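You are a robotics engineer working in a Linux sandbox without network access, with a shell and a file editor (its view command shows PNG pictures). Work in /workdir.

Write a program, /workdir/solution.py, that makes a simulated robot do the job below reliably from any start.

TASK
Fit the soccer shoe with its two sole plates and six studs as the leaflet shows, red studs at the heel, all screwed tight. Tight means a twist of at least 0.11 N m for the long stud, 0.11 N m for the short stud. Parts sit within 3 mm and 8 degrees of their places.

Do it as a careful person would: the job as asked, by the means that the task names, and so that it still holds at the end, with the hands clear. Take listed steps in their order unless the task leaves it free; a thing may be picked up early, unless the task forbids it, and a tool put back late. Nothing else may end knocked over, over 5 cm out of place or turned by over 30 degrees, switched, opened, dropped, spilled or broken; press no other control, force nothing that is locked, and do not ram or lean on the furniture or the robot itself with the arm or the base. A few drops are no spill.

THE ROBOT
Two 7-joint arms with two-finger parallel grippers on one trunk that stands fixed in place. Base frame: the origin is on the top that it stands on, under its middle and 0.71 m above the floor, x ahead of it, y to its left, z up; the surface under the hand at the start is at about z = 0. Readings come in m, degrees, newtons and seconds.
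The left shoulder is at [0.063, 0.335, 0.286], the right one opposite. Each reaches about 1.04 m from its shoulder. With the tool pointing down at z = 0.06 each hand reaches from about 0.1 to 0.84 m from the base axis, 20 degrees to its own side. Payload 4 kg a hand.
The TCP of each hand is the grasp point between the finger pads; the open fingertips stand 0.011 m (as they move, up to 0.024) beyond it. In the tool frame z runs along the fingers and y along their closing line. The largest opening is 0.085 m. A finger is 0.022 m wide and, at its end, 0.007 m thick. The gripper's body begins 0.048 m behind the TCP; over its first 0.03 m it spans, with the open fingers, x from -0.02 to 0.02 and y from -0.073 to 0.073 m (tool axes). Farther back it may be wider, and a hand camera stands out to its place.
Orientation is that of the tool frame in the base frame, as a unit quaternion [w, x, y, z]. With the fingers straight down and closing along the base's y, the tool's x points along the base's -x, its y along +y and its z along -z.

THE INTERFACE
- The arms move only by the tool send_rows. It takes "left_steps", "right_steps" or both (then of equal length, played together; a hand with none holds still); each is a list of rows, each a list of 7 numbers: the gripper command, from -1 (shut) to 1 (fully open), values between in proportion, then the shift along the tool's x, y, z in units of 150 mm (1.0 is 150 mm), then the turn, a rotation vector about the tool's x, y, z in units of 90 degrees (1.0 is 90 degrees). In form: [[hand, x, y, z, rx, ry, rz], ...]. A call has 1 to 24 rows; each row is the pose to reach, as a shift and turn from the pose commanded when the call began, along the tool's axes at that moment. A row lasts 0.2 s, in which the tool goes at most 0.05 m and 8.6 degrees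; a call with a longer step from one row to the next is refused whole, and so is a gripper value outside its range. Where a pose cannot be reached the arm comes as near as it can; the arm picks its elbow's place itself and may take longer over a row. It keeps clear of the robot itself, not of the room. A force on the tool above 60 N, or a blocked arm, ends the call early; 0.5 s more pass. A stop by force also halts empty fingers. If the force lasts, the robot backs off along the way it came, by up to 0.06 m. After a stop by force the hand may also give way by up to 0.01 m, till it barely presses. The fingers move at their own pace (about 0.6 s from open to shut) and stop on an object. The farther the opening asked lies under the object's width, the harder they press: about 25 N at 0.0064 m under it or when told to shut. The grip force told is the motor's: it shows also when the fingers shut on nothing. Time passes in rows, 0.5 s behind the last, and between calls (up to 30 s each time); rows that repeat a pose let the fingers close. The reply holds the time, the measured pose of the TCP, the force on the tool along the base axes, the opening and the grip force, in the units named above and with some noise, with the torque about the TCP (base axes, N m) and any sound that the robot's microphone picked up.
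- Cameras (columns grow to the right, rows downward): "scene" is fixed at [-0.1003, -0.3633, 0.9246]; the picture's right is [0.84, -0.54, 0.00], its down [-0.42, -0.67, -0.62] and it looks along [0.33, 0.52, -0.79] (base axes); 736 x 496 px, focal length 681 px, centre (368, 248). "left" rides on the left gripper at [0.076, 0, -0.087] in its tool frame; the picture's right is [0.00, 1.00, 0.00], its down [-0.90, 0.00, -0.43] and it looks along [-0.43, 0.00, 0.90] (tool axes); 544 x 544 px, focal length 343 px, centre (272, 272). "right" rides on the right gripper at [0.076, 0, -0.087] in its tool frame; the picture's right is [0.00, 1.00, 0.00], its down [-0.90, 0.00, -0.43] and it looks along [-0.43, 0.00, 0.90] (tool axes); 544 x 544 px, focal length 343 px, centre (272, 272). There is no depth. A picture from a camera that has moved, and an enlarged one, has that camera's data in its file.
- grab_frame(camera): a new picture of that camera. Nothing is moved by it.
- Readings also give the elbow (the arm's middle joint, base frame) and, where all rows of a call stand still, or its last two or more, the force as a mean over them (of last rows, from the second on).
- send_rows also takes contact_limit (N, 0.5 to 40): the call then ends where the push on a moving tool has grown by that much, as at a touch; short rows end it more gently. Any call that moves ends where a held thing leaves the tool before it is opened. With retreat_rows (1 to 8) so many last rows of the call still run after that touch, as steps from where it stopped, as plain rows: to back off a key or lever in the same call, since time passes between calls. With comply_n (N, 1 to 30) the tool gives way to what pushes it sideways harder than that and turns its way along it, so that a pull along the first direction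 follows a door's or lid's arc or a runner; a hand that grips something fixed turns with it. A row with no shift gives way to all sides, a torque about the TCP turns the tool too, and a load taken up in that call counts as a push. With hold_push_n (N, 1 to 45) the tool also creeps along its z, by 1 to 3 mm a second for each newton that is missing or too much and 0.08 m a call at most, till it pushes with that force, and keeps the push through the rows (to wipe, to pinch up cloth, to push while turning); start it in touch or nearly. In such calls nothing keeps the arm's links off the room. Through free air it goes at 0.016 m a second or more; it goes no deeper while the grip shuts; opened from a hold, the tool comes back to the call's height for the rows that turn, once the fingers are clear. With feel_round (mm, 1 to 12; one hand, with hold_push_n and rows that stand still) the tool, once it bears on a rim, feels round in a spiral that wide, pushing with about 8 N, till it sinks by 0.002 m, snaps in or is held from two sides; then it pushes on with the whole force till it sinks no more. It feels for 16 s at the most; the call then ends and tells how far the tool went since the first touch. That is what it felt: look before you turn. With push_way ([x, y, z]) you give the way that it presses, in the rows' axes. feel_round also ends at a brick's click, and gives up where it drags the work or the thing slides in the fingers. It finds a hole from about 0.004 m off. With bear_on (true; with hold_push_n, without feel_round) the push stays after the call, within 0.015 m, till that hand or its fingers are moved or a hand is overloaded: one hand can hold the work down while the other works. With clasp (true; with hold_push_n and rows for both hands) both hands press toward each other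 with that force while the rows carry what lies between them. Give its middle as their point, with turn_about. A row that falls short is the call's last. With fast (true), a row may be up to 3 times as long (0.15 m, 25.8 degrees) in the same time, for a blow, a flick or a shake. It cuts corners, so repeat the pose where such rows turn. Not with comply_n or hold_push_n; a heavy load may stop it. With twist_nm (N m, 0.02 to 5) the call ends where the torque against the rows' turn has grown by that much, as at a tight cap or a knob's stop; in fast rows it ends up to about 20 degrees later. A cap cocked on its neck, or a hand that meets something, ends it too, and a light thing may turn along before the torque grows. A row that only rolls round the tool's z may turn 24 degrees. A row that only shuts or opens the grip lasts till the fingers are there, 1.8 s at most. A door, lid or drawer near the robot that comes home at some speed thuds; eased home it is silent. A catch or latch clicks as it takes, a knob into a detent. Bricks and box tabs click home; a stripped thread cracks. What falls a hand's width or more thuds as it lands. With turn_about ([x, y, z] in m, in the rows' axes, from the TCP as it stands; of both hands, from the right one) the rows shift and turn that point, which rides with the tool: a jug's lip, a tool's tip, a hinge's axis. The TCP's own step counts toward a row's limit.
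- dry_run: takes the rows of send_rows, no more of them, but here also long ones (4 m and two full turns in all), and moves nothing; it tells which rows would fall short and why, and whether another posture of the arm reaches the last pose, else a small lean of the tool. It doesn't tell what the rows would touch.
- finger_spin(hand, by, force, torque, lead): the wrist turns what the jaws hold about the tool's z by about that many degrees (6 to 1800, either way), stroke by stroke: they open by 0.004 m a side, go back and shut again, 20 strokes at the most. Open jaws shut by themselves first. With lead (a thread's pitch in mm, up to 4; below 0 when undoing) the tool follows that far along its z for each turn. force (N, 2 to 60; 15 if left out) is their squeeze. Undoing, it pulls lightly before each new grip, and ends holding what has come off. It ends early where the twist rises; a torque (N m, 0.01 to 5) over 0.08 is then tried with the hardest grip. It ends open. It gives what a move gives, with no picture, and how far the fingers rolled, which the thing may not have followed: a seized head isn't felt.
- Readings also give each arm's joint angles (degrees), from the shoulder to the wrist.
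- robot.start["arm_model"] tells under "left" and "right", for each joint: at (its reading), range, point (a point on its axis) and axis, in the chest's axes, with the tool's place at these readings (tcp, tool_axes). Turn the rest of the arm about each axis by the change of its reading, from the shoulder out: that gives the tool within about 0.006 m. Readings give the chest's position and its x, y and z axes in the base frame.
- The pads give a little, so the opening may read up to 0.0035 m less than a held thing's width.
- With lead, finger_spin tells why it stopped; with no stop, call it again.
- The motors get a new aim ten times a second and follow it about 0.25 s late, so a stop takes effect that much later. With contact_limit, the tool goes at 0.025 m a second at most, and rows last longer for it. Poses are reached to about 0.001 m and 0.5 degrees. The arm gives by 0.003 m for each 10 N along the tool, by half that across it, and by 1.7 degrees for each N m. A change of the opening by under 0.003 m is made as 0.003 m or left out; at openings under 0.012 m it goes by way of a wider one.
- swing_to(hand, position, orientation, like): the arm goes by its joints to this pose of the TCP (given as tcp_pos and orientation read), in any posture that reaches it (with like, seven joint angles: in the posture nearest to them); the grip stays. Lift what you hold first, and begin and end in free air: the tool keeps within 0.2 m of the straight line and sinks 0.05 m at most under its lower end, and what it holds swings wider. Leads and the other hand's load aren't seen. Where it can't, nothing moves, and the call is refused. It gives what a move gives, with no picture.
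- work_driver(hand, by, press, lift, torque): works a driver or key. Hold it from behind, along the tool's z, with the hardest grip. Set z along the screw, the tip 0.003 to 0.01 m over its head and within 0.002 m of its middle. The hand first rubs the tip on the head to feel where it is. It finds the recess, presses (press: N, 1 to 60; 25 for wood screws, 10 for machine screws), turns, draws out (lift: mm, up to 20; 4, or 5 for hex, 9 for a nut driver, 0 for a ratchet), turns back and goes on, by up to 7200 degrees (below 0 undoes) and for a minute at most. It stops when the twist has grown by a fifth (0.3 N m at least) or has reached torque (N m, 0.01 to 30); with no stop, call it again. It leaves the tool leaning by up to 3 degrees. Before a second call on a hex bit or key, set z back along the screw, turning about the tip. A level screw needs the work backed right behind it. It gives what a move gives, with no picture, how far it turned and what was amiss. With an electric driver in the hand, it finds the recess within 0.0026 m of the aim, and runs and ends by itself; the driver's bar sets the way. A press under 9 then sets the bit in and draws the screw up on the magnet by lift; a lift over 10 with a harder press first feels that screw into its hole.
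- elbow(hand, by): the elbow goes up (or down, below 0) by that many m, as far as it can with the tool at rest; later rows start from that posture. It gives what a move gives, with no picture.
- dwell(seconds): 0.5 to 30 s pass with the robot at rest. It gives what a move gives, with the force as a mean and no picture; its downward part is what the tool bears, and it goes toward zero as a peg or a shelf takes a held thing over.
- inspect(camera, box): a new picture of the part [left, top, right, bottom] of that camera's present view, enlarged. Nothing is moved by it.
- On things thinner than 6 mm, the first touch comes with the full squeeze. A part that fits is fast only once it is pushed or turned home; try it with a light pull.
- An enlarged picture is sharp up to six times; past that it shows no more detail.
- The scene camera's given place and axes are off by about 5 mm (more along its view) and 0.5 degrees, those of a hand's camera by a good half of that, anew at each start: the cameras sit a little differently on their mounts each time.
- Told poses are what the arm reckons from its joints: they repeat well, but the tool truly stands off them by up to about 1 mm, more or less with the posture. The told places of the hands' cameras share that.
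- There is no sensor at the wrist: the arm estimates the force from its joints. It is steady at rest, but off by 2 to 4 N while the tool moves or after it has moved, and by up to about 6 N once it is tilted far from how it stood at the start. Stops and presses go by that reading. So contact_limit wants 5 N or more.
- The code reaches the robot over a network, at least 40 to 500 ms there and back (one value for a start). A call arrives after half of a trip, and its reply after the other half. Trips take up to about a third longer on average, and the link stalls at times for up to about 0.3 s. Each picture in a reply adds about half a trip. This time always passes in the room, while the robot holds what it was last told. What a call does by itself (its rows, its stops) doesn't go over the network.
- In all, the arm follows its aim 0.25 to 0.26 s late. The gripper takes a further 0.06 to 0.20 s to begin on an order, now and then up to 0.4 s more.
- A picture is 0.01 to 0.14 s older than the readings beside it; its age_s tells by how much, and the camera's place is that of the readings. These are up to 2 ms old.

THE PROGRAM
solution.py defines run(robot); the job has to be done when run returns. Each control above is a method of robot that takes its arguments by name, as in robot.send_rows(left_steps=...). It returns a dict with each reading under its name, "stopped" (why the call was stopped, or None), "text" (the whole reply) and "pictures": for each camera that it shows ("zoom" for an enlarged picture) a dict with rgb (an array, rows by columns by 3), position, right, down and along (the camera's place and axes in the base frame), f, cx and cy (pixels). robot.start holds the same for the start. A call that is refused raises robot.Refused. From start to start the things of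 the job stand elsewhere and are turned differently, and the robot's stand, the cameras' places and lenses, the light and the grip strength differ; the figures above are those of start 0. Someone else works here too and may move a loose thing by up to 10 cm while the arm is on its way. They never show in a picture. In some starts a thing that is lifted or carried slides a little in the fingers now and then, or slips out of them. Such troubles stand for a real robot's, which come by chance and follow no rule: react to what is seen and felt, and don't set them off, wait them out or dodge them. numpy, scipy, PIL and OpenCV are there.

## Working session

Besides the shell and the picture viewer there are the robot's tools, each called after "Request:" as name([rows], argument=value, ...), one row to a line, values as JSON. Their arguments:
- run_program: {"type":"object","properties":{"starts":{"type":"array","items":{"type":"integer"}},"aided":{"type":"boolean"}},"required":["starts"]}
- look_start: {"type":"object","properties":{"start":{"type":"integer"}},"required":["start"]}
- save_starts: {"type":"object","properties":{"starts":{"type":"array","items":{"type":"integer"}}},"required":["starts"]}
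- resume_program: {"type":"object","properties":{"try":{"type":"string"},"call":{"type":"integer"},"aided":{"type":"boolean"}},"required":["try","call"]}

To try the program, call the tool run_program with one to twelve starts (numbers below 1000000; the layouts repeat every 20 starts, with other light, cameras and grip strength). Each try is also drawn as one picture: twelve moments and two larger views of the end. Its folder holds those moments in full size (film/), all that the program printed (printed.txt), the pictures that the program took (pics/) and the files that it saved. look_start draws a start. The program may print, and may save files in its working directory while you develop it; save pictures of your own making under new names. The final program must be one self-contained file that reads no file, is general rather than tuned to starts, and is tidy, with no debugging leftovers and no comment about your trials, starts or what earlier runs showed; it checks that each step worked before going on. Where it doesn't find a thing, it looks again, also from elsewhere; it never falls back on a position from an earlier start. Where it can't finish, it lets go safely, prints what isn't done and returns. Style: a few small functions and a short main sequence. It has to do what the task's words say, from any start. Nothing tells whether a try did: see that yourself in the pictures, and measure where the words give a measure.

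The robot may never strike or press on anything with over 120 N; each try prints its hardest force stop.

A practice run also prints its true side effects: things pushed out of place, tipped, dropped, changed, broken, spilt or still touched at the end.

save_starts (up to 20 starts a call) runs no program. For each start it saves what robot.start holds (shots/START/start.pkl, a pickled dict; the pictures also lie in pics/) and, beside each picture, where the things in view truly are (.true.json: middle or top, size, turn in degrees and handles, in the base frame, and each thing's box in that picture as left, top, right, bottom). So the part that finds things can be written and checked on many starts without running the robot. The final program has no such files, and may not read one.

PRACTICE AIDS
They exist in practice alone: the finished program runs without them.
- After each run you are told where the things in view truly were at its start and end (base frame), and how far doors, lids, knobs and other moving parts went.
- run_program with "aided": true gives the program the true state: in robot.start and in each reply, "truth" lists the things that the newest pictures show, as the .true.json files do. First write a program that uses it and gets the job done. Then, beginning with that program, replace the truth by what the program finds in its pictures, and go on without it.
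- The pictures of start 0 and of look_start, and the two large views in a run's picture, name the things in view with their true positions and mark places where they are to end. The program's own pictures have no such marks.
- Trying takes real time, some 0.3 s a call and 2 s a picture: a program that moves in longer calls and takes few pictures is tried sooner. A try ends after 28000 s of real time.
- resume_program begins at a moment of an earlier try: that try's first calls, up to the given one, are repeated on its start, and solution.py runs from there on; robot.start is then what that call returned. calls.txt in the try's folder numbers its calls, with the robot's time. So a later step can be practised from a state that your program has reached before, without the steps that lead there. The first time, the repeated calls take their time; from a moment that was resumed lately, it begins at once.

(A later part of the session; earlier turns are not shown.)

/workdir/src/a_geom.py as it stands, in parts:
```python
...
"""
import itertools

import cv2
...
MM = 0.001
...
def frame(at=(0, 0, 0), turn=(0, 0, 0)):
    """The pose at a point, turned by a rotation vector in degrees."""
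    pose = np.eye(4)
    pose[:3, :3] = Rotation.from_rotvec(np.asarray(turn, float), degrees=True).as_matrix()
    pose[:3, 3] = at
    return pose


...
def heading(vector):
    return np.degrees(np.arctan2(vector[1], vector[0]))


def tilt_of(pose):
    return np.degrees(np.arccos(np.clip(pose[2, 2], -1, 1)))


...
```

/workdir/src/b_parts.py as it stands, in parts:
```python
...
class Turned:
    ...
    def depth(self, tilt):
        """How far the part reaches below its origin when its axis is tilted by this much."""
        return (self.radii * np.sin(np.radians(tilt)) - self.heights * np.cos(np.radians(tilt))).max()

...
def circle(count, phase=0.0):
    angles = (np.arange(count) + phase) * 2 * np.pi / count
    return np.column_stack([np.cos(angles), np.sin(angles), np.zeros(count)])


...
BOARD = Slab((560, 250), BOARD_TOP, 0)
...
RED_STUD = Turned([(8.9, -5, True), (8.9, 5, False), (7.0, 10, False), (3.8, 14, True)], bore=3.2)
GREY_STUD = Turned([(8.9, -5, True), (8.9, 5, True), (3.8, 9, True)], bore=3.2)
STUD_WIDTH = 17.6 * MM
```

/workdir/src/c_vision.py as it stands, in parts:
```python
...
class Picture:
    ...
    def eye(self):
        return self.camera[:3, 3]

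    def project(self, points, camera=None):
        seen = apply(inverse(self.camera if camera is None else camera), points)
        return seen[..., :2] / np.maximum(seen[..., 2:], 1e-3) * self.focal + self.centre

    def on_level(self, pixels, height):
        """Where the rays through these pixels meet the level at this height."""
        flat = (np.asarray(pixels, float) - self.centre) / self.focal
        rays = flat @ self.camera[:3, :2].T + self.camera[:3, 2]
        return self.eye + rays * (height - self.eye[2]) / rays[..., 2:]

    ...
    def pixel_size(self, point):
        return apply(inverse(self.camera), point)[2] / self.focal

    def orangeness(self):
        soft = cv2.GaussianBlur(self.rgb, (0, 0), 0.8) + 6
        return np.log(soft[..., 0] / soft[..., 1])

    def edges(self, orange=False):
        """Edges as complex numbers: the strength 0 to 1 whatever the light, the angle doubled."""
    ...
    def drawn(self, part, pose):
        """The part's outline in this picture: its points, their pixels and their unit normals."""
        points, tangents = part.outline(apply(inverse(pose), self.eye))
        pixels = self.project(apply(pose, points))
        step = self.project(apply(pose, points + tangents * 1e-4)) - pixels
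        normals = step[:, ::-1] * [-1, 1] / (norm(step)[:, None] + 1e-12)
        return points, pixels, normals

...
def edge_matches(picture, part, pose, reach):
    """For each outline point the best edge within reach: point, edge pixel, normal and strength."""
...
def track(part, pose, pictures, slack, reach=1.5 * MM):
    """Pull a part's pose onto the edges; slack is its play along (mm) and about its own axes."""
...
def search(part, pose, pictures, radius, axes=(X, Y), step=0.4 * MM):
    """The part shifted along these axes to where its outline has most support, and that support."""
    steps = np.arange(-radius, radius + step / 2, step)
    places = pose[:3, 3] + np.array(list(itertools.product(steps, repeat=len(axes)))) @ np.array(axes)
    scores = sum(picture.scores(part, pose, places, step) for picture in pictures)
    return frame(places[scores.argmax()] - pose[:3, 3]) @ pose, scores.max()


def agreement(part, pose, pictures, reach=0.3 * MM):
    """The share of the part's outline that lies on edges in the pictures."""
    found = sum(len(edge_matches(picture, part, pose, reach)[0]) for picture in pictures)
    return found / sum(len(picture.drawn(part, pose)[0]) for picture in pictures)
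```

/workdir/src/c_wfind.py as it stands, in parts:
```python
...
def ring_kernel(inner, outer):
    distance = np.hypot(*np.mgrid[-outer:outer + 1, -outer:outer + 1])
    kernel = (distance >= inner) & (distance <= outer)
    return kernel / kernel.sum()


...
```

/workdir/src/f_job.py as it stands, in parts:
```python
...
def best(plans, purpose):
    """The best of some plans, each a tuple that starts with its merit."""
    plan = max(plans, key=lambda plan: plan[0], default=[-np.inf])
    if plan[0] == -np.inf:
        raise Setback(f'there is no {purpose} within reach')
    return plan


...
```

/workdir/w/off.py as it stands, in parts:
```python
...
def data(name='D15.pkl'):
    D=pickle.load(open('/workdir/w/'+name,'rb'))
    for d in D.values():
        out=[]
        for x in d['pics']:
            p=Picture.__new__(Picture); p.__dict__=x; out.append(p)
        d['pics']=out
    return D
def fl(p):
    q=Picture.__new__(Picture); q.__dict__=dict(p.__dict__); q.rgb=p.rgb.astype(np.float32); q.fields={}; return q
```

```bash
cd /workdir && cat src/e_room.py src/f_job.py w/dev.py w/core.py w/off.py w/lib.py w/mk.sh w/e2.py w/e3.py w/e4.py
```

```text
# ---------------------------------------------------------------- room for the hand

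def hand_points(opening):
    """Points that fill the hand's outline at this opening, in the tool's frame."""
    half, tip = opening / MM / 2, fingertips(opening) / MM
    boxes = [(-11, 11, half, half + 7.5, tip - 38, tip), (-8, 8, half, half + 14.5, tip - 42, tip - 5),
             (-14, 14, half, half + 31, tip - 60, tip - 42), (-20, 20, 20, 60, -55, tip - 60),
             (-20, 20, 20, 64 + half / 4, -90, -55), (62, 99, 0, 14, -116, -83), (-54, -40, 0, 20, -121, -81),
             (50, 73, 0, 46, -178, -143)]
    points = []
    for box in boxes:
        sides = [np.linspace(low, high, int((high - low) / 11) + 2) for low, high in zip(box[::2], box[1::2])]
        grid = np.array(list(itertools.product(*sides)))
        points += [grid, grid * [1, -1, 1]]
    points += [circle(16) * (38 if back < 200 else 48) - Z * back for back in range(92, 340, 22)]
    return np.vstack(points) * MM


def strip(pose, start, end, radius, top):
    """An obstacle: all within radius of a line in a pose's own level, up to a height."""
    return [*apply(pose, [*start, 0])[:2], *apply(pose, [*end, 0])[:2], radius, top]


def pillar(at, radius, top):
    return [*at[:2], *at[:2], radius, top]


def shoe_strips(shoe):
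    top = SOLE_TOP + 0.022
    return [strip(shoe, (-0.106, 0), (0, 0), 0.041, top), strip(shoe, (0.03, 0), (0.075, 0), 0.054, top),
            strip(shoe, (0.1, 0), (0.108, 0), 0.038, top),
            *(strip(shoe, (-0.113, side), (0.085, side), 0.026, 0.018) for side in (-0.031, 0.031))]


def clearance(points, obstacles):
    """For each point, how far it is from the nearest obstacle."""
    obstacles = np.array(obstacles)
    start, line = obstacles[:, 0] + 1j * obstacles[:, 1], (obstacles[:, 2:4] - obstacles[:, :2]) @ [1, 1j]
    offset = (points[..., :2] @ [1, 1j])[..., None] - start
    share = np.clip((offset * line.conj()).real / (np.abs(line) ** 2 + 1e-12), 0, 1)
    return np.maximum(np.abs(offset - share * line) - obstacles[:, 4], points[..., 2:] - obstacles[:, 5]).min(-1)


# ---------------------------------------------------------------- the bench

class Bench:
    """The two arms and what is known of the things before them."""

    def __init__(self, robot):
        self.arms = [Arm(robot, side) for side in ('left', 'right')]
        self.shoe = None
        self.loose = []

    def use(self, arm):
        """Make this the working arm; the other one gets out of its way."""
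        for other in self.arms:
            if other is not arm:
                other.park()
        self.arm = arm
        return arm

    def obstacles(self, near):
        """All that a hand working at this point has to keep off; the thing at the point is left out."""
        back = max(self.shoe[0, 3] + 0.11, near[0] + 0.06)
        found = [*shoe_strips(self.shoe), pillar((0, 0), 0.048, 0.05), [-0.1, 0, 0.025, 0, 0.035, 0.11],
                 pillar((-0.03, 0), 0.035, 1), *(pillar(arm.shoulder, 0.065, 0.4) for arm in self.arms),
                 [back + 1, -2, back + 1, 2, 1, 0.17], [back + 1.04, -2, back + 1.04, 2, 1, 0.25],
                 [back + 1.08, -2, back + 1.08, 2, 1, 0.4]]
        for part, at in self.loose:
            if norm(at[:2] - near[:2]) > (0.035 if isinstance(part, Plate) else 0.012):
                found.append(pillar(at, 0.055, 0.021) if isinstance(part, Plate) else pillar(at, 0.011, 0.026))
        return found

    def room(self, tool, opening, near):
        """The least gap between the hand at this pose and its surroundings."""
        return clearance(apply(tool, hand_points(opening)), self.obstacles(near)).min()

    def ease(self, arm, *poses):
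        """A plan's merit apart from room: no change of arms, and all joints well within their range."""
        if not all(arm.reaches(pose) and arm.reaches(aloft(pose)) for pose in poses):
            return -np.inf
        swing = np.abs(arm.posture(aloft(poses[0]))[0] - arm.reading('joint angles')).max()
        return 3 * (arm is self.arm) - 8 * sum(arm.posture(pose)[1] ** 6 for pose in poses) - swing / 80

    def in_sight(self, point, eye):
        """Whether nothing tall stands between a point and the eye."""
        sight = point + np.outer(np.linspace(0.06, 1, 30), eye - point)
        return clearance(sight, self.obstacles(point)).min() > 4 * MM

    def watch(self, target, leans, distance):
        """Take the easiest hand through views of the target; yields its arm at each of them."""
        plans = []
        for arm, yaw, slant in itertools.product(self.arms, range(0, 360, 15), (0, -16, 16)):
            poses = [arm.viewpoint(target, yaw, lean + slant, distance) for lean in leans]
            hidden = sum(not self.in_sight(target, apply(pose, arm.mount[:3, 3])) for pose in poses)
            if all(self.room(pose, FULL_OPENING, target) > 0.01 for pose in poses):
                plans.append((self.ease(arm, *poses) - 20 * hidden - abs(slant) / 3, arm, poses))
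        _, arm, poses = best(plans, f'view of {target.round(2)}')
        self.use(arm).set_opening(FULL_OPENING)
        for pose in poses:
            arm.travel(pose)
            yield arm


def best(plans, purpose):
    """The best of some plans, each a tuple that starts with its merit."""
    plan = max(plans, key=lambda plan: plan[0], default=[-np.inf])
    if plan[0] == -np.inf:
        raise Setback(f'there is no {purpose} within reach')
    return plan


def locate_shoe(bench):
    """Find the shoe roughly, from one lookout after another."""
    arm = bench.use(bench.arms[0])
    for x, y, yaw in ((0.33, 0.05, 0), (0.3, -0.1, 0), (0.33, 0.2, 30), (0.25, 0.05, 90), (0.38, 0, 0)):
        arm.travel(tool_pose((x, y, 0.4), yaw))
        bench.shoe = find_shoe(arm.look())
        if bench.shoe is not None:
            return
    raise Setback('the shoe was not found')


def calibrate(bench, arm):
    """Learn how this hand's camera really sits, and the shoe's pose, from views of the posts."""
    bench.use(arm)
    middle, posts = apply(bench.shoe, -X * 0.024), apply(bench.shoe, POST_PLACES)
    side = 1 if arm.wrist_turn > 0 else -1
    pictures, poses, mounts = [], [], []
    for turn, lean in ((100, 12), (35, -25), (-35, 0), (-100, -15), (-60, 8), (0, -12), (70, -5)):
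        view = arm.viewpoint(middle, arm.yaw_at(middle, side * turn), lean, 0.26)
        if len(pictures) < 4 and arm.reaches(view):
            arm.travel(view)
            arm.rest()
            picture = arm.look(posts, 0.025)
            mounts.append(inverse(arm.pose) @ picture.told)
            pose = find_shoe(picture)
            if pose is not None:
                pictures.append(picture)
                poses.append(pose)
    if len(pictures) < 3:
        raise Setback(f'the {arm.side} camera did not see the posts well')
    arm.mount = arm.mount @ frame(np.mean([(inverse(arm.mount) @ mount)[:3, 3] for mount in mounts], 0),
                                  np.mean([turn_of(inverse(arm.mount) @ mount) for mount in mounts], 0))
    arm.correction, bench.shoe = solve_camera(pictures, poses)
    if VERBOSE: log('cal', arm.side, arm.correction[:3, 3] / MM, turn_of(arm.correction), bench.shoe[:3, 3], heading(bench.shoe[:3, 0]), arm.mount[:3, 3] / MM, np.std([m[:3, 3] for m in mounts], 0) / MM)


def in_open(bench, picture, point):
    """Whether a point of the bench is within the work area and not hidden behind the shoe."""
    sight = point + np.outer(np.linspace(0, (SOLE_TOP - point[2]) / (picture.eye[2] - point[2]), 8), picture.eye - point)
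    return point[0] < bench.shoe[0, 3] + 0.12 and clearance(sight, shoe_strips(bench.shoe)).min() > 0


# ---------------------------------------------------------------- picking up

def pick(arm, part, pose, grasp, width):
    """Take the part that was seen at pose with the tool at grasp; returns its pose in the hand."""
    arm.aim_opening(width + 14 * MM)
    arm.travel(raised(grasp, 35 * MM))
    extent = 0.05 if isinstance(part, Plate) else 0.025
    picture = keep('pre', arm, arm.look(pose[:3, 3], extent), T=pose)
    seen = track(part, search(part, pose, [picture], 3 * MM)[0], [picture], (1, 1, 0.2, 0.5, 0.5, 1))
    log('pick', (seen - pose)[:3, 3] / MM, turn_of(inverse(pose) @ seen), agreement(part, seen, [picture]))
    if agreement(part, seen, [picture]) < 0.45:
        raise Setback('the part is no longer where it was')
    grasp = frame((seen - pose)[:3, 3] * [1, 1, 0]) @ grasp
    arm.move(raised(grasp, 22 * MM))
    arm.move(grasp, contact_limit=7)
    brief(arm, 'down')
    if arm.pose[2, 3] > grasp[2, 3] + 2 * MM:
        raise Setback('the fingers met something on the way down')
    arm.move(grasp)
    arm.set_opening(0)
    brief(arm, 'shut')
    if abs(arm.opening + 1.5 * MM - width) > 3 * MM:
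        raise Setback('the fingers did not shut on the part')
    held = inverse(arm.pose) @ seen
    return frame(-Y * apply(held, getattr(part, 'lug', np.zeros(3)))[1]) @ held


# ---------------------------------------------------------------- the plates

def locate_plate(bench, plate):
    """The plate's pose on the bench, looked for beside each end of the shoe and then all round."""
    x, y = bench.shoe[:2, 3]
    side = np.sign(apply(bench.shoe, plate.seat[:3, 3])[1] - y)
    for spot in ((x, y + 0.22 * side), (x, y - 0.22 * side), (x - 0.15, y + 0.1), (x - 0.15, y - 0.1)):
        spot = np.array([*spot, BOARD_TOP])
        arm = bench.use(min(bench.arms, key=lambda arm: norm(spot - arm.shoulder) - 0.25 * (arm is bench.arm)))
        arm.travel(arm.viewpoint(spot, arm.yaw_at(spot, np.clip(arm.postures(tool_pose(spot, 0))[0, 6], -130, 130)), -12, 0.36))
        picture = keep('platewide', arm, arm.look())
        pose = find_plate(plate, picture, lambda at: in_open(bench, picture, at))
        if pose is not None:
            close = keep('plate', arm, arm.look(pose[:3, 3], 0.065))
            return track(plate, pose, [close], (2, 2, 0.1, 0.1, 0.1, 2))
    raise Setback(f'the {plate.name} was not found')


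def plate_plans(bench, plate, pose):
    """Ways to take the plate by its lug and to bring it to its seat."""
    seat = bench.shoe @ plate.seat
    for quarter, lean in itertools.product(range(4), range(-24, 25, 6)):
        width = plate.lug_size[1 - quarter % 2]
        lowest = 11 * MM * abs(np.sin(np.radians(lean)))
        hold = tool_pose(plate.lug + Z * (PLATE_THICKNESS + 2 * MM + lowest), 90 * quarter, lean)
        hold = hold @ frame(-Z * fingertips(width))
        room = bench.room(pose @ hold, width + 14 * MM, pose[:3, 3])
        for arm in bench.arms if room > 0 else ():
            poses = [pose @ hold, seat @ hold]
            yield min(room, 0.012) / MM + bench.ease(arm, *poses) - abs(lean) / 4 - width / 0.01, arm, poses


def fit_plate(bench, plate):
    pose = locate_plate(bench, plate)
    log('plate', pose[:3, 3], heading(pose[:3, 0]))
    _, arm, poses = best(plate_plans(bench, plate, pose), f'grip on the {plate.name}')
    bench.use(arm)
    width = plate.lug_size @ np.abs((inverse(pose) @ poses[0])[:2, 1])
    held = pick(arm, plate, pose, poses[0], width)
    seat = bench.shoe @ plate.seat
    for height in (0.055, 0.018, 0.014):
        goal = raised(seat, height) @ inverse(held)
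        if height > 0.05:
            arm.travel(frame(-goal[:3, 0] * [0.06, 0.06, 0]) @ goal)
        else:
            arm.move(goal, goal)
        picture = keep('held', arm, arm.look(apply(arm.pose @ held, plate.rim), 0.04 if height > 0.05 else 0.008))
        tool = arm.pose_in(picture)
        seen = search(plate, tool @ held, [picture], 4 * MM, (tool[:3, 0], tool[:3, 2]))[0]
        seen = track(plate, seen, [picture], (2, 2, 2, 3, 3, 3), 2 * MM)
        log('held', (inverse(held) @ inverse(tool) @ seen)[:3, 3] / MM, turn_of(inverse(held) @ inverse(tool) @ seen), agreement(plate, seen, [picture]))
        held = inverse(tool) @ seen
        if height > 0.05:
            shoe = track(ALL_POSTS, bench.shoe, [picture], (1, 1, 0.3, 0.01, 0.01, 0.2), 2 * MM)
            log('shoe', (shoe - bench.shoe)[:3, 3] / MM, agreement(ALL_POSTS, shoe, [picture]))
    goal = seat @ inverse(held)
    arm.move(raised(goal, 0.012), raised(goal, 0.012)); brief(arm, 'over')
    arm.move(raised(goal, -0.003), contact_limit=7, step=0.002); brief(arm, 'in')
    log('rest', (arm.pose - goal)[:3, 3] / MM)
    arm.set_opening(width + 14 * MM)
    arm.move(raised(arm.pose, 0.06))
    picture = keep('after', arm, arm.look(seat[:3, 3], 0.06))
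    seen = track(plate, seat, [picture], (2, 2, 2, 3, 3, 3), 2 * MM)
    log('seated', (inverse(seat) @ seen)[:3, 3] / MM, turn_of(inverse(seat) @ seen), agreement(plate, seen, [picture]))


import pickle, time
np.set_printoptions(precision=4,suppress=True,linewidth=200)
LOG=[]
def dump(): pickle.dump(LOG,open('log.pkl','wb'))
def true(robot,name): return [t for t in robot.start['truth'] if t['name']==name]
def _pack(reply):
    r=dict(reply)
    if 'pictures' in r: r['pictures']={k:dict(v,rgb=cv2.imencode('.png',np.ascontiguousarray(v['rgb']),[cv2.IMWRITE_PNG_COMPRESSION,1])[1]) for k,v in r['pictures'].items()}
    return r
def _unpack(reply):
    r=dict(reply)
    if 'pictures' in r: r['pictures']={k:dict(v,rgb=cv2.imdecode(v['rgb'],-1)) for k,v in r['pictures'].items()}
    return r
def read_tape(source):
    out=[]
    with open(f'/workdir/runs/{source}/tape.pkl','rb') as f:
        while True:
            try: out.append(pickle.load(f))
            except EOFError: return out
class Tape:
    """Records the calls; replays the first ones of an earlier try."""
    def __init__(self,robot,source=None,upto=0,write=True):
        self.robot=robot; self.Refused=getattr(robot,'Refused',KeyError); self.n=0; self.upto=upto if source else 0
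        self.old=read_tape(source) if source else [('start',{},_pack(robot.start))]
        self.out=open('tape.pkl','wb') if write else open('/dev/null','wb')
        pickle.dump(self.old[0],self.out); self.start=_unpack(self.old.pop(0)[2]); self.truth=self.start.get('truth')
        global TAPE; TAPE=self
    @property
    def live(self): return self.n>=self.upto
    def __getattr__(self,name):
        def call(**kw):
            if not self.live:
                entry=self.old.pop(0)
                if entry[0]!=name: raise RuntimeError(f'tape: call {self.n+1} was {entry[0]}, now {name}')
                reply=entry[2] if isinstance(entry[2],str) else _unpack(entry[2])
            else:
                try: reply=getattr(self.robot,name)(**kw); entry=(name,kw,_pack(reply))
                except self.Refused as e: reply=str(e); entry=(name,kw,reply)
            pickle.dump(entry,self.out); self.out.flush()
            if isinstance(reply,str): log('REFUSED',name,reply); raise self.Refused(reply)
            self.n+=1; self.truth=reply.get('truth') or self.truth
            if name=='dry_run' and 'fall short' in reply['text']: log('DRY',reply['text'][:400])
            return reply
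        return call
TAPE=None
def log(*a):
    if TAPE is None or TAPE.live or VERBOSE: print(f'#{TAPE.n if TAPE else 0}',*[round(float(x),3) if isinstance(x,(float,np.floating)) else x for x in a])
VERBOSE=False
def brief(arm,tag=''):
    r=arm.reply; s=arm.side
    extra=[l for l in r['text'].split('\n') if l and not l.startswith(('left_','right_','chest','clock','left joints','right joints','stopped'))]
    log(f"[{r['clock']}] {tag} {s} p={r[s+'_tcp_pos']} F={r[s+'_ft_force']} T={r[s+'_wrist_torque']} w={r[s+'_gripper_width']} g={r[s+'_gripper_force']} stop={r['stopped']} {extra or ''}")
def keep(tag,arm,pic,**kw):
    pic.call=TAPE.n; LOG.append(dict(tag=tag,side=arm.side,call=TAPE.n,pose=arm.pose,corr=arm.correction.copy(),**kw)); return pic
def skip(bench):
    """Fast-forward the tape to its live end."""
    while not TAPE.live:
        entry=TAPE.old.pop(0); pickle.dump(entry,TAPE.out)
        if not isinstance(entry[2],str):
            TAPE.n+=1
            if 'left_tcp_pos' in entry[2]:
                for arm in bench.arms:
                    arm.reply=entry[2]
                    if arm.side+'_steps' in entry[1] and entry[0]=='send_rows': arm.grip=entry[1][arm.side+'_steps'][-1][0]
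import glob as _g
for _f in sorted(_g.glob('/workdir/src/[a-y]_*.py')): exec(compile(open(_f).read(),_f,'exec'))
exec(open('/workdir/w/dev.py').read())
np.set_printoptions(precision=4,suppress=True,linewidth=200)
from lib import *
def overlay(pic,items,S=1,crop=None):
    im=cv2.resize(pic.rgb.astype(np.uint8),None,fx=S,fy=S,interpolation=cv2.INTER_CUBIC)
    for k,(part,pose) in enumerate(items):
        _,px,_=pic.drawn(part,pose)
        for u in px: cv2.circle(im,tuple(np.rint(((u+.5)*S-.5)*16).astype(int).tolist()),12,[(0,255,0),(0,128,255),(255,0,255)][k%3],-1,cv2.LINE_AA,4)
    if crop is not None:
        c=(pic.project(crop[0])+.5)*S; h=int(crop[1]/pic.pixel_size(np.array(crop[0]))*S)
        im=cv2.getRectSubPix(im,(2*h,2*h),tuple(c.tolist()))
    return im
from core import *
from core import _unpack
def tape(source): return [(n,k,r if isinstance(r,str) else _unpack(r)) for n,k,r in read_tape(source) if not isinstance(r,str)]
def pictures(source,tags=None):
    T=tape(source); L=pickle.load(open(f'/workdir/runs/{source}/log.pkl','rb')); out=[]
    for e in L:
        if tags is None or e['tag'] in tags:
            r=T[e['call']][2]['pictures']; p=Picture(list(r.values())[0],e['corr']); p.e=e; out.append(p)
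    return out
def data(name='D15.pkl'):
    D=pickle.load(open('/workdir/w/'+name,'rb'))
    for d in D.values():
        out=[]
        for x in d['pics']:
            p=Picture.__new__(Picture); p.__dict__=x; out.append(p)
        d['pics']=out
    return D
def fl(p):
    q=Picture.__new__(Picture); q.__dict__=dict(p.__dict__); q.rgb=p.rgb.astype(np.float32); q.fields={}; return q
import pickle, json, numpy as np, cv2, glob
def load(i): return pickle.load(open(f'/workdir/shots/{i}/start.pkl','rb'))
def truth(i):
    out={}
    for c in ['scene','left','right']:
        for t in json.load(open(f'/workdir/shots/{i}/pics/000_{c}.true.json'))['things']:
            out[(t['name'],tuple(t['centre']))]=t
    return list(out.values())
def save(n,rgb): cv2.imwrite(n,np.ascontiguousarray(rgb[...,::-1]))
def sheet(ims,names=None,cols=3,size=544,out='a.png'):
    T=[]
    for k,im in enumerate(ims):
        im=cv2.resize(np.ascontiguousarray(im),(size,size),interpolation=cv2.INTER_AREA)
        if names: cv2.putText(im,str(names[k]),(3,14),0,0.45,(0,255,255),1)
        T.append(im)
    while len(T)%cols: T.append(np.zeros_like(T[0]))
    save('/workdir/w/'+out,np.vstack([np.hstack(T[i:i+cols]) for i in range(0,len(T),cols)]))
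def proj(c,P):
    d=np.asarray(P)-c['position']; z=d@c['along']
    return np.stack([c['cx']+c['f']*(d@c['right'])/z,c['cy']+c['f']*(d@c['down'])/z],-1)
def ortho(c,o,ex,ey,w,h,res,grid=None):
    X,Y=np.meshgrid(np.arange(int(w/res))*res,np.arange(int(h/res))*res)
    P=np.array(o)+X[...,None]*np.array(ex)+Y[...,None]*np.array(ey)
    u=proj(c,P).astype(np.float32)-0.5
    im=cv2.remap(c['rgb'],u[...,0],u[...,1],cv2.INTER_LINEAR)
    if grid:
        g=im.copy()
        n=int(round(grid/res)); g[::n]=(0,255,0); g[:,::n]=(0,255,0); im=cv2.addWeighted(im,.6,g,.4,0)
    return im
#!/bin/bash
# build solution.py from the source parts, with an experiment's run() appended if one is given
cd /workdir
if [ -n "$1" ]; then cat src/[a-y]_*.py w/dev.py "$1" > solution.py; else cat src/[a-z]_*.py > solution.py; fi
python -m py_compile solution.py && wc -l solution.py; date
def run(robot):
    bench=Bench(Tape(robot))
    try:
        locate_shoe(bench)
        for arm in bench.arms: calibrate(bench,arm)
        fit_plate(bench,HEEL_PLATE)
        fit_plate(bench,FOREFOOT_PLATE)
    finally: dump()
def run(robot):
    tp=Tape(robot,'010_start0',77); bench=Bench(tp)
    try:
        locate_shoe(bench)
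        for arm in bench.arms: calibrate(bench,arm)
        skip(bench); arm=bench.arm=bench.arms[0]
        for part,at,k in ((RED_STUD,(0.194,0.204,0.011),0),(GREY_STUD,(0.221,-0.083,0.011),3)):
            pose=frame(at); arm=bench.use(bench.arms[1])
            grasp=tool_pose(np.array(at)+Z*(fingertips(0.018)-0.003),arm.yaw_at(np.array(at),-90 if k==0 else 0))
            held=pick(arm,part,pose,grasp,0.018)
            log('held',held[:3,3]/MM)
            arm.move(raised(arm.pose,0.03))
            keep('inhand',arm,arm.look(apply(arm.pose,held[:3,3]),0.02),held=held)
            post=apply(bench.shoe,POST_PLACES[k])
            tool=tool_pose((0,0,0),arm.yaw_at(post,0))
            seat=frame(post+Z*0.009-apply(tool,held[:3,3]))@tool
            arm.travel(raised(seat,0.03))
            keep('hover',arm,arm.look(post+Z*0.02,0.03),held=held)
            arm.move(raised(seat,0.009),raised(seat,0.009))
            keep('hover',arm,arm.look(post+Z*0.012,0.025),held=held)
            arm.move(raised(seat,-0.002),contact_limit=6,step=0.002); brief(arm,'in')
            log('rest',(arm.pose-seat)[:3,3]/MM)
            keep('on',arm,arm.look(post+Z*0.012,0.025),held=held)
            for i in range(3):
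                arm.reply=tp.finger_spin(hand=arm.side,by=720,lead=1.0,torque=0.16); brief(arm,'spin')
                log('rest',(arm.pose-seat)[:3,3]/MM,arm.reading('joint angles'),[k for k in arm.reply if not k.startswith(('left','right'))])
                arm.aim_opening(arm.opening)
                keep('spun',arm,arm.look(post+Z*0.012,0.025),held=held)
                if arm.reply['stopped']: break
            arm.aim_opening(0.032); arm.move(arm.pose,raised(arm.pose,0.04))
            keep('done',arm,arm.look(post+Z*0.012,0.025),held=held)
    finally: dump()
def run(robot):
    tp=Tape(robot); bench=Bench(tp); seen={}
    def note():
        for t in tp.truth or []:
            if t['name'] in ('long stud','short stud'): seen[tuple(np.round(t['centre'],2))]=t
    try:
        note()
        locate_shoe(bench)
        for arm in bench.arms: calibrate(bench,arm)
        x,y=bench.shoe[:2,3]
        for spot in ((x-0.14,y+0.18),(x-0.14,y-0.18),(x+0.02,y-0.2),(x+0.02,y+0.2)):
            spot=np.array([*spot,0.01])
            try:
              for arm in bench.watch(spot,[-14],0.45):
                for dx,dy in itertools.product((-0.09,0.09),repeat=2):
                    keep('tile',arm,arm.look(spot+[dx,dy,0],0.125),shoe=bench.shoe,at=spot+[dx,dy,0]); note()
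            except Setback as e: log(e)
        for k,t in enumerate(sorted(seen.values(),key=lambda t:t['centre'][1])):
            at=np.array([*(np.array(t['centre'][:2])+np.random.uniform(-.003,.003,2)),0.01])
            try:
              for arm in bench.watch(at,[-31,3],0.35):
                keep('stud',arm,arm.look(at,0.045),shoe=bench.shoe,at=at,t=t,k=k)
            except Setback as e: log(e)
        log(len(seen),[(t['name'][0],t['centre'],t['tilt']) for t in seen.values() if t['tilt']>3])
    finally: dump()
```

```bash
cd /workdir && cat w/t8.py; echo ------; cat w/t9.py; echo -----; cat w/t7.py; echo; cat runs/014_start0/printed.txt | head -60
```

```text
from off import *
import time,sys
D=data(); I=[];N=[]
for s,d in D.items():
    P=[fl(p) for p in d['pics'] if p.e['tag']=='tile'][:8]; shoe=P[0].e['shoe']; S=np.array([t['centre'] for t in d['studs']])
    t0=time.time(); board=find_board(P,shoe); t1=time.time()-t0
    C=[(st,at,p) for p in P for at,st in round_things(p,0.012) if np.abs(at-p.e['at']).max()<0.105]
    tr=[max([(round(st,2),round(redness(p,at),2),round(norm(at[:2]-c[:2])*1000)) for st,at,p in C if norm(at[:2]-c[:2])<0.008]+[(0,)]) for c in S]
    fa=sorted([c for c in C if norm(S[:,:2]-c[1][:2]).min()>0.008],key=lambda c:-c[0])[:3]
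    print(s,(board[:2,3]*1000).round(1),round(heading(board[:3,0]),1),'%.1f'%t1,[(t['name'][0],t['tilt'],*x) for t,x in zip(d['studs'],tr)],[round(c[0],2) for c in fa])
    for c in fa[:2]: I.append(overlay(c[2],[],2,(c[1],0.03))); N.append((s,round(c[0],2)))
sheet(I,N,8,200)
------
from off import *
D=data(); R={**pickle.load(open('R0.pkl','rb')),**pickle.load(open('R1.pkl','rb'))}
I=[];N=[]
for s in (8,10,17,15):
    T=tape(f'015_start{s}')
    for k in range(6):
        P=[fl(p) for p in D[s]['pics'] if p.e['tag']=='stud' and p.e['k']==k]
        if len(P)<2: continue
        t=P[0].e['t']
        if t['tilt']>3: continue
        part=RED_STUD if t['name'][0]=='l' else GREY_STUD
        true=frame((*t['centre'][:2],t['foot_top_z'][0]+0.005))
        out=[]
        for p in P:
            q=track(part,search(part,true,[p],6*MM)[0],[p],(2,2,.01,.01,.01,.01))
            c=p.e['call']; out.append((T[c-1][0],T[c][2]['pictures']['zoom'].get('age_s'),((q-true)[:2,3]/MM).round(1),round(agreement(part,q,[p]),2),(inverse(p.e['pose'])@p.told)[:3,3].round(4)*1000))
            if s in(8,10) and k in (0,1,5): I.append(overlay(p,[(part,R[s,k])],2,(true[:3,3],0.02))); N.append((s,k))
        print(s,k,P[0].e['side'],*out[0],'|',*out[1])
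    print({p.e['side']:(p.e['corr'][:3,3].round(4)*1000,turn_of(p.e['corr']).round(2)) for p in D[s]['pics']}, D[s]['pics'][0].e['shoe'][:3,3])
sheet(I,N,6,300)
-----
from off import *
D=data(); I=[];N=[]
for s,sel in ((7,range(8)),(11,range(4,12)),(12,range(8))):
    P=[p for p in D[s]['pics'] if p.e['tag']=='tile']
    for k in sel: I.append(P[k].rgb); N.append((s,k,P[k].e['side'],round(P[k].pixel_size(P[k].e['at'])*1000,2)))
sheet(I,N,6,320)

#82 pick [ 0.0356  0.3206 -0.0505] [0.044  0.2417 0.0002] 1.0
#84 [195.2] down right p=[0.1945, 0.205, 0.0323] F=[0.7, 1.4, 1.8] T=[-0.17, 0.11, -0.02] w=0.0317 g=0.0 stop=None 
#86 [197.7] shut right p=[0.1942, 0.204, 0.0319] F=[-0.5, 2.3, 1.2] T=[-0.42, -0.06, -0.09] w=0.0176 g=24.4 stop=None 
#86 held [-0.2554  0.     20.9475]
#96 [212.8] in right p=[0.3222, 0.2124, 0.1907] F=[0.8, 1.0, 2.8] T=[-0.14, -0.03, -0.01] w=0.0176 g=24.5 stop=stopped in row 6 (right hand): the force on the tool changed by as much as was asked; the commanded pose now lies on the row's line, as far along as the tool got 
#96 rest [0.1811 0.0932 4.9648]
#98 [261.7] spin right p=[0.3228, 0.2119, 0.1894] F=[-0.1, 1.7, 1.0] T=[-0.26, 0.05, -0.13] w=0.0274 g=0.1 stop=None ['fingers rolled: 720.0', 'strokes: 5']
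#98 rest [ 0.7811 -0.4068  3.6648] [  76.9   46.4   28.5   61.5  -20.8   76.3 -166.8] ['stopped', 'text', 'clock', 'chest position', 'chest axes', 'fingers rolled', 'strokes', 'truth', 'pictures']
#100 [329.3] spin right p=[0.3218, 0.2115, 0.1876] F=[0.2, 0.6, 1.3] T=[-0.05, 0.08, -0.07] w=0.0259 g=0.1 stop=None ['fingers rolled: 720.0', 'strokes: 6']
#100 rest [-0.2189 -0.8068  1.8648] [ 57.9  45.9 -13.9  60.7  10.4  74.1  -6.3] ['stopped', 'text', 'clock', 'chest position', 'chest axes', 'fingers rolled', 'strokes', 'truth', 'pictures']
#102 [386.4] spin right p=[0.3221, 0.2117, 0.186] F=[0.0, 0.8, 1.5] T=[-0.22, 0.02, -0.04] w=0.0259 g=0.0 stop=the twist at the wrist rose to the torque asked for ['fingers rolled: 685.0', 'strokes: 6']
#102 rest [ 0.0811 -0.6068  0.2648] [  70.7   45.2   14.3   61.5  -10.3   74.  -117.8] ['stopped', 'text', 'clock', 'chest position', 'chest axes', 'fingers rolled', 'strokes', 'truth', 'pictures']
#110 pick [-0.1906 -0.0605 -0.0565] [ 0.0107 -0.0718 -0.    ] 0.912
#112 [402.7] down right p=[0.2212, -0.0833, 0.0327] F=[-0.7, 2.6, 2.1] T=[-0.29, -0.14, -0.06] w=0.032 g=0.1 stop=None 
#114 [405.2] shut right p=[0.2208, -0.0829, 0.0319] F=[-0.1, 1.9, 1.4] T=[-0.28, 0.02, -0.16] w=0.0176 g=25.0 stop=None 
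#114 held [-0.1069  0.     20.9569]
#124 [417.8] in right p=[0.366, 0.0957, 0.191] F=[-0.4, 2.8, 2.2] T=[-0.22, -0.12, -0.17] w=0.0176 g=25.2 stop=stopped in row 6 (right hand): the force on the tool changed by as much as was asked; the commanded pose now lies on the row's line, as far along as the tool got 
#124 rest [-0.0163 -0.4805  5.2555]
#126 [467.4] spin right p=[0.366, 0.0961, 0.19] F=[-0.2, 1.1, 0.3] T=[0.0, -0.16, 0.0] w=0.0281 g=0.0 stop=None ['fingers rolled: 720.0', 'strokes: 5']
#126 rest [-0.0163 -0.0805  4.2555] [  74.5   37.1   34.8   81.7  -21.6   67.5 -162.9] ['stopped', 'text', 'clock', 'chest position', 'chest axes', 'fingers rolled', 'strokes', 'truth', 'pictures']
#128 [526.3] spin right p=[0.3659, 0.0961, 0.1888] F=[-1.2, 0.9, 1.5] T=[-0.08, -0.11, -0.09] w=0.0259 g=0.1 stop=None ['fingers rolled: 720.0', 'strokes: 5']
#128 rest [-0.1163 -0.0805  3.0555] [  75.5   37.2   36.1   82.1  -22.2   67.2 -162.9] ['stopped', 'text', 'clock', 'chest position', 'chest axes', 'fingers rolled', 'strokes', 'truth', 'pictures']
#130 [584.2] spin right p=[0.366, 0.0963, 0.1873] F=[0.0, 2.9, 1.7] T=[-0.44, 0.08, 0.02] w=0.0259 g=0.0 stop=None ['fingers rolled: 720.0', 'strokes: 5']
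#130 rest [-0.0163  0.1195  1.5555] [  75.1   37.3   35.6   82.2  -22.1   66.9 -163. ] ['stopped', 'text', 'clock', 'chest position', 'chest axes', 'fingers rolled', 'strokes', 'truth', 'pictures']
```

View /workdir/start0/pics/000_scene.png

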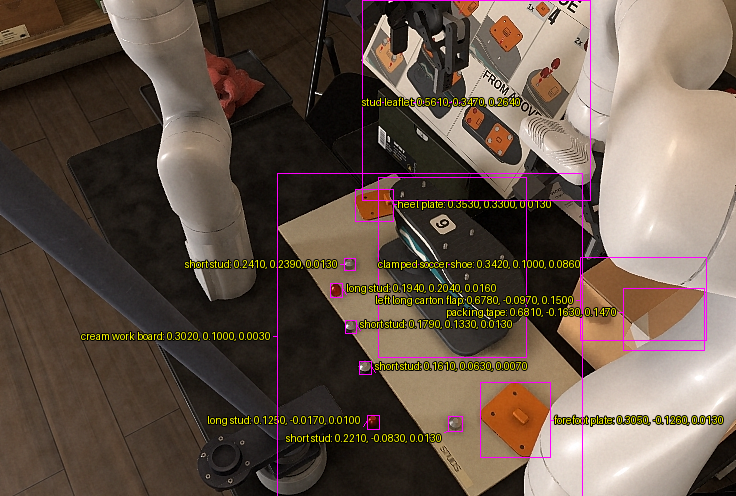

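```bash
cd /workdir && cat > src/c_xstud.py <<'EOF'

def find_board(pictures, shoe):
    """The pose of the work board, which lies under the shoe and along it."""
    guesses = [search(BOARD, frame(shoe[:3, 3] * [1, 1, 0] - X * 0.04, Z * (heading(shoe[:3, 0]) + turn)),
                      pictures, 0.06, step=2 * MM) for turn in np.arange(-12, 12.1, 1.5)]
    pose = max(guesses, key=lambda guess: guess[1])[0]
    for reach in (8 * MM, 3 * MM):
        pose = track(BOARD, pose, pictures, (8, 8, 0.01, 0.001, 0.001, 1), reach)
    return pose


def roundness(picture, radius):
    """For each pixel, how well edges run all round it at this radius, as they do round a stud."""
    down, across = np.mgrid[-int(1.3 * radius):int(1.3 * radius) + 1, -int(1.3 * radius):int(1.3 * radius) + 1]
    out = (across + 1j * down + 1e-6) / radius
    band = np.exp(-((np.abs(out) - 0.95) / 0.3) ** 4) / radius / 2 / np.pi

    def gather(kernel):
        return fftconvolve(picture.edges(), kernel[::-1, ::-1], 'same')

    facing = np.abs(out) ** 2 / out ** 2
    halves = [gather(band * facing * (1 + np.cos(np.angle(out) - angle))).real for angle in np.arange(8) * np.pi / 4]
    return cv2.GaussianBlur(np.min(halves, 0) - 0.5 * np.abs(gather(band)), (0, 0), 1.5)


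def stud_signs(picture, point):
    """What may be studs on the level of this point: the strength of the sign, the kind and the place."""
    radius = STUD_WIDTH / 2 / picture.pixel_size(point)
    colour = picture.orangeness()
    red = cv2.GaussianBlur(colour, (0, 0), radius / 2.5) - cv2.filter2D(colour, -1, ring_kernel(1.5 * radius, 2 * radius))
    for stud, strength in ((RED_STUD, 2 * red - 0.4), (GREY_STUD, roundness(picture, radius) * (red < 0.3))):
        for row, column in np.argwhere((strength == maximum_filter(strength, int(2 * radius))) & (strength > 0.3)):
            yield strength[row, column], stud, picture.on_level((column, row), point[2])


def evidence(part, pose, pictures):
    """How much speaks for this pose: the edges on its outline, less the outline that has none."""
    return sum(edge_matches(picture, part, pose, 0.3 * MM)[3].sum() - 0.2 * len(picture.drawn(part, pose)[0])
               for picture in pictures)


def stud_guesses(stud, foot, pictures):
    """For each way to lie: its support, and the pose near this foot point that each picture likes best."""
    steps = np.arange(-16, 16.1, 0.5) * MM
    shifts = np.stack(np.meshgrid(steps, steps, [0], indexing='ij'), -1)[:, :, 0]
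    for tilt in (0, 24, 48, 70, 90, 112, 140, 160, 180):
        for way in circle(max(1, round(18 * np.sin(np.radians(tilt))))):
            pose = frame(foot + Z * stud.depth(tilt), way * tilt)
            scores = [picture.scores(stud, pose, pose[:3, 3] + shifts, 0.6 * MM) for picture in pictures]
            joint = sum(maximum_filter(score, 9) + 0.3 * score for score in scores)
            middle = shifts.reshape(-1, 3)[joint.argmax()]
            yield joint.max(), frame(middle) @ pose


def find_stud(stud, foot, pictures):
    """The pose of a stud that rests near this foot point, however it lies, and its agreement."""
    fits = []
    for _, pose in sorted(stud_guesses(stud, foot, pictures), key=lambda guess: -guess[0])[:10]:
        views = [picture.shifted((pose - search(stud, pose, [picture], 3 * MM)[0])[:3, 3]) for picture in pictures]
        for reach in (1.5 * MM, 0.8 * MM):
            pose = track(stud, pose, views, (1, 1, 1, 12, 12, 0.01), reach)
            views = [view.shifted((pose - track(stud, pose, [view], (0.5, 0.5, 0.5, 0.01, 0.01, 0.01), reach))[:3, 3])
                     for view in views]
        fits.append((evidence(stud, pose, views), pose, views))
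    _, pose, views = max(fits, key=lambda fit: fit[0])
    sights = [(picture.eye, pose[:3, 3] - view.eye) for picture, view in zip(pictures, views)]
    return pose, sights, agreement(stud, pose, views), sorted([(round(e),round(tilt_of(p))) for e,p,_ in fits])[::-1]
EOF
python - <<'EOF'
import re
p='/workdir/src/c_vision.py'; s=open(p).read()
s=s.replace('''    def project(self, points, camera=None):''','''    def shifted(self, by):
        """The same picture, as if its camera had stood a little to the side."""
        other = copy.copy(self)
        other.camera = frame(by) @ self.camera
        return other

    def project(self, points, camera=None):''')
open(p,'w').write(s)
p='/workdir/src/a_geom.py'; s=open(p).read()
s=s.replace('import itertools\n','import copy\nimport itertools\n'); open(p,'w').write(s)
p='/workdir/src/c_wfind.py'; s=open(p).read()
s=s.replace('''    distance = np.hypot(*np.mgrid[-outer:outer + 1, -outer:outer + 1])''','''    distance = np.hypot(*np.mgrid[-int(outer):int(outer) + 1, -int(outer):int(outer) + 1])'''); open(p,'w').write(s)
EOF
cat > w/t10.py <<'EOF'
from off import *
import time,sys
D=data(); part=int(sys.argv[1])
for s,d in list(D.items())[part::2]:
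    for k in range(6):
        P=[fl(p) for p in d['pics'] if p.e['tag']=='stud' and p.e['k']==k]
        if len(P)<2: continue
        t=P[0].e['t']; stud=RED_STUD if t['name'][0]=='l' else GREY_STUD
        t0=time.time(); pose,sights,ag,alt=find_stud(stud,P[0].e['at']*[1,1,0]+Z*0.003,P)
        A=[np.eye(3)-np.outer(v,v)/(v@v) for _,v in sights]
        st=np.linalg.solve(sum(A),sum(a@e for a,(e,_) in zip(A,sights)))
        zt=t['foot_top_z'][0]+stud.depth(t['tilt'])
        lv=np.mean([e+v*(zt-e[2])/v[2] for e,v in sights],0)
        other=[a for a in alt if abs(a[1]-alt[0][1])>12][:1]
        print(s,k,t['name'][0],t['tilt'],round(tilt_of(pose)),'ag %.2f'%ag,'dz %.1f'%((st[2]-zt)*1000),((lv-t['centre'])[:2]*1000).round(1),alt[0],other,'%.1fs'%(time.time()-t0),flush=True)
EOF
cd w && (OMP_NUM_THREADS=1 python t10.py 0 > o0.txt 2>&1 & OMP_NUM_THREADS=1 python t10.py 1 > o1.txt 2>&1; wait; cat o0.txt o1.txt)
```

```text
1 0 s 0 0 ag 0.93 dz -0.5 [ 0.1 -0.1] (83, 0) [(67, 180)] 3.1s
1 1 l 0 0 ag 0.97 dz -1.1 [-0. -0.] (65, 0) [(39, 157)] 3.0s
1 2 s 0 0 ag 0.97 dz -0.6 [ 0.  -0.1] (85, 0) [(66, 180)] 3.1s
1 3 s 27 28 ag 0.89 dz 0.8 [1.2 0.7] (81, 28) [(57, 151)] 2.9s
1 5 s 0 1 ag 0.89 dz -0.6 [ 0.  -0.2] (65, 1) [(42, 178)] 2.7s
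11 0 s 0 0 ag 0.92 dz -0.2 [ 0.1 -0.3] (75, 0) [(58, 180)] 3.0s
11 1 l 0 1 ag 0.95 dz -0.2 [-0.5 -0.1] (61, 1) [(40, 171)] 2.9s
11 2 s 26 26 ag 0.93 dz 2.3 [1.  0.1] (87, 26) [(65, 153)] 2.7s
11 3 s 0 0 ag 0.93 dz 0.1 [ 0.  -0.2] (85, 0) [(66, 180)] 2.5s
11 4 l 0 0 ag 0.95 dz -0.8 [-0.2 -0.2] (61, 0) [(42, 179)] 2.6s
11 5 s 0 0 ag 0.94 dz -0.5 [-0.4 -0.4] (87, 0) [(69, 180)] 2.5s
13 0 s 0 0 ag 0.92 dz 0.0 [ 0.  -0.2] (83, 0) [(68, 180)] 2.7s
13 1 l 90 90 ag 0.96 dz 1.7 [ 4.7 -0.4] (79, 90) [(42, 70)] 2.7s
13 2 s 0 0 ag 0.95 dz -0.5 [-0.2 -0.2] (92, 0) [(68, 178)] 2.7s
13 3 s 0 0 ag 0.96 dz 0.2 [0.2 0. ] (85, 0) [(67, 180)] 2.7s
13 4 l 0 0 ag 0.96 dz -0.9 [-0.1 -0.2] (59, 0) [(47, 171)] 2.8s
13 5 s 0 1 ag 0.91 dz -0.1 [-0.3 -0. ] (69, 1) [(46, 179)] 3.0s
17 0 s 0 0 ag 0.96 dz 0.1 [ 1.1 -0.5] (82, 0) [(70, 179)] 2.5s
17 1 l 0 0 ag 0.99 dz 0.2 [ 0.3 -0.2] (60, 0) [(42, 171)] 3.0s
17 2 s 0 0 ag 0.90 dz 0.3 [ 0.4 -0.4] (76, 0) [(61, 180)] 3.4s
17 3 s 0 0 ag 0.89 dz -0.2 [ 0.2 -0.2] (77, 0) [(61, 180)] 3.1s
17 4 l 23 23 ag 0.99 dz 0.5 [ 1.7 -0.7] (69, 23) [(40, 161)] 3.1s
17 5 s 0 0 ag 0.92 dz -0.3 [ 0.4 -0.1] (85, 0) [(70, 180)] 3.0s
5 0 s 0 0 ag 0.93 dz 0.7 [-0.5  0.3] (89, 0) [(66, 177)] 3.1s
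5 1 l 0 0 ag 0.98 dz -0.1 [-0.1  0.1] (63, 0) [(33, 171)] 3.1s
5 2 s 0 0 ag 0.92 dz 0.2 [-0.7 -0. ] (82, 0) [(66, 180)] 3.1s
5 3 s 180 179 ag 0.93 dz 0.9 [-0.2 -0.5] (88, 179) [(73, 1)] 3.1s
5 4 l 0 0 ag 0.98 dz -0.6 [-0.5  0. ] (62, 0) [(44, 170)] 3.0s
5 5 s 0 1 ag 0.92 dz 0.4 [-0.5  0.2] (80, 1) [(63, 179)] 3.2s
7 0 s 0 0 ag 0.92 dz -1.1 [0.4 0.4] (88, 0) [(64, 176)] 2.7s
7 1 s 0 1 ag 0.89 dz -1.3 [-1.   0.7] (78, 1) [(54, 175)] 3.2s
7 2 l 0 1 ag 0.95 dz -1.1 [-0.8  0.1] (60, 1) [(22, 150)] 3.0s
7 3 s 0 0 ag 0.91 dz -0.9 [-0.4  0.4] (78, 0) [(65, 179)] 2.8s
7 5 s 0 0 ag 0.92 dz 0.3 [-0.7  0.6] (69, 0) [(46, 179)] 2.5s
10 0 s 0 1 ag 0.89 dz -1.8 [-0.  1.] (74, 1) [(50, 14)] 3.2s
10 1 l 0 0 ag 0.97 dz -1.1 [0.3 1. ] (63, 0) [(28, 173)] 3.0s
10 2 s 0 1 ag 0.90 dz -1.2 [-0.1  1.2] (73, 1) [(56, 179)] 2.9s
10 3 s 0 0 ag 0.95 dz -0.6 [-0.   0.8] (83, 0) [(69, 179)] 3.0s
10 4 l 90 90 ag 0.95 dz 0.9 [4.3 0.2] (74, 90) [(35, 103)] 3.1s
10 5 s 0 1 ag 0.91 dz -1.7 [1.  1.1] (72, 1) [(55, 177)] 2.7s
12 0 s 0 0 ag 0.91 dz -0.7 [ 0.5 -0.4] (78, 0) [(63, 179)] 3.1s
12 1 l 90 90 ag 0.93 dz 2.3 [ 5.3 -0.1] (72, 90) [(12, 130)] 2.8s
12 2 s 0 0 ag 0.93 dz -0.3 [ 0.6 -0.2] (84, 0) [(66, 180)] 2.8s
12 3 s 0 0 ag 0.98 dz 0.3 [ 0.4 -0.1] (97, 0) [(71, 180)] 2.8s
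12 5 s 0 0 ag 0.98 dz 0.2 [0.7 0.6] (90, 1) [(75, 180)] 2.8s
15 1 l 0 0 ag 0.96 dz -2.6 [-0.5  0.6] (60, 0) [(45, 174)] 2.3s
15 2 s 0 0 ag 0.95 dz -1.2 [-0.2  0.8] (81, 0) [(63, 180)] 2.7s
15 3 s 0 0 ag 0.96 dz -2.1 [-0.   0.7] (85, 0) [(68, 179)] 2.7s
15 4 l 26 24 ag 0.97 dz -0.4 [1.4 0.5] (68, 24) [(29, 162)] 2.7s
15 5 s 0 0 ag 0.96 dz -1.6 [-0.4  0.9] (89, 0) [(71, 179)] 2.6s
2 0 l 90 87 ag 0.89 dz 3.6 [4.1 0.4] (69, 87) [(19, 108)] 3.1s
2 1 s 0 0 ag 0.94 dz 1.4 [-0.6 -0.3] (81, 0) [(64, 179)] 2.9s
2 2 s 0 0 ag 0.90 dz 1.4 [-0.6 -0.3] (79, 0) [(63, 180)] 3.0s
2 3 s 0 0 ag 0.97 dz 1.3 [-0.6 -0.3] (89, 0) [(70, 180)] 2.9s
2 4 l 0 0 ag 0.99 dz 0.4 [-0.8 -0.4] (69, 0) [(34, 171)] 2.9s
2 5 s 0 0 ag 0.97 dz 0.1 [-0.6 -0.3] (91, 0) [(73, 179)] 2.9s
6 0 s 0 0 ag 0.94 dz -0.1 [-0.6  0.6] (80, 0) [(62, 180)] 3.1s
6 1 l 0 0 ag 0.95 dz -0.3 [-0.8  0.9] (59, 0) [(25, 171)] 3.1s
6 2 s 0 1 ag 0.92 dz -0.5 [-0.3  0.9] (76, 1) [(59, 180)] 3.2s
6 3 s 0 1 ag 0.95 dz -0.4 [-0.4  0.5] (84, 1) [(67, 180)] 3.0s
6 4 l 0 0 ag 0.97 dz -0.4 [-0.4  0.6] (60, 0) [(41, 177)] 3.1s
6 5 s 0 0 ag 0.93 dz -0.1 [-0.5  0.8] (84, 0) [(67, 180)] 3.1s
8 0 s 0 0 ag 0.98 dz -0.4 [-0.1  0.2] (88, 0) [(71, 180)] 2.9s
8 1 s 0 0 ag 0.93 dz -0.4 [-0.3  0.4] (76, 0) [(60, 180)] 3.1s
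8 2 l 112 112 ag 0.95 dz 6.1 [4.4 0.2] (85, 112) [(30, 82)] 3.3s
8 3 s 0 0 ag 0.93 dz -0.7 [-0.5  0.5] (80, 0) [(63, 179)] 3.0s
8 4 l 0 0 ag 0.97 dz -1.0 [-0.3  0.6] (59, 0) [(38, 158)] 3.0s
8 5 s 0 0 ag 0.95 dz -0.1 [-0.7  0.8] (86, 0) [(68, 180)] 3.0s
```

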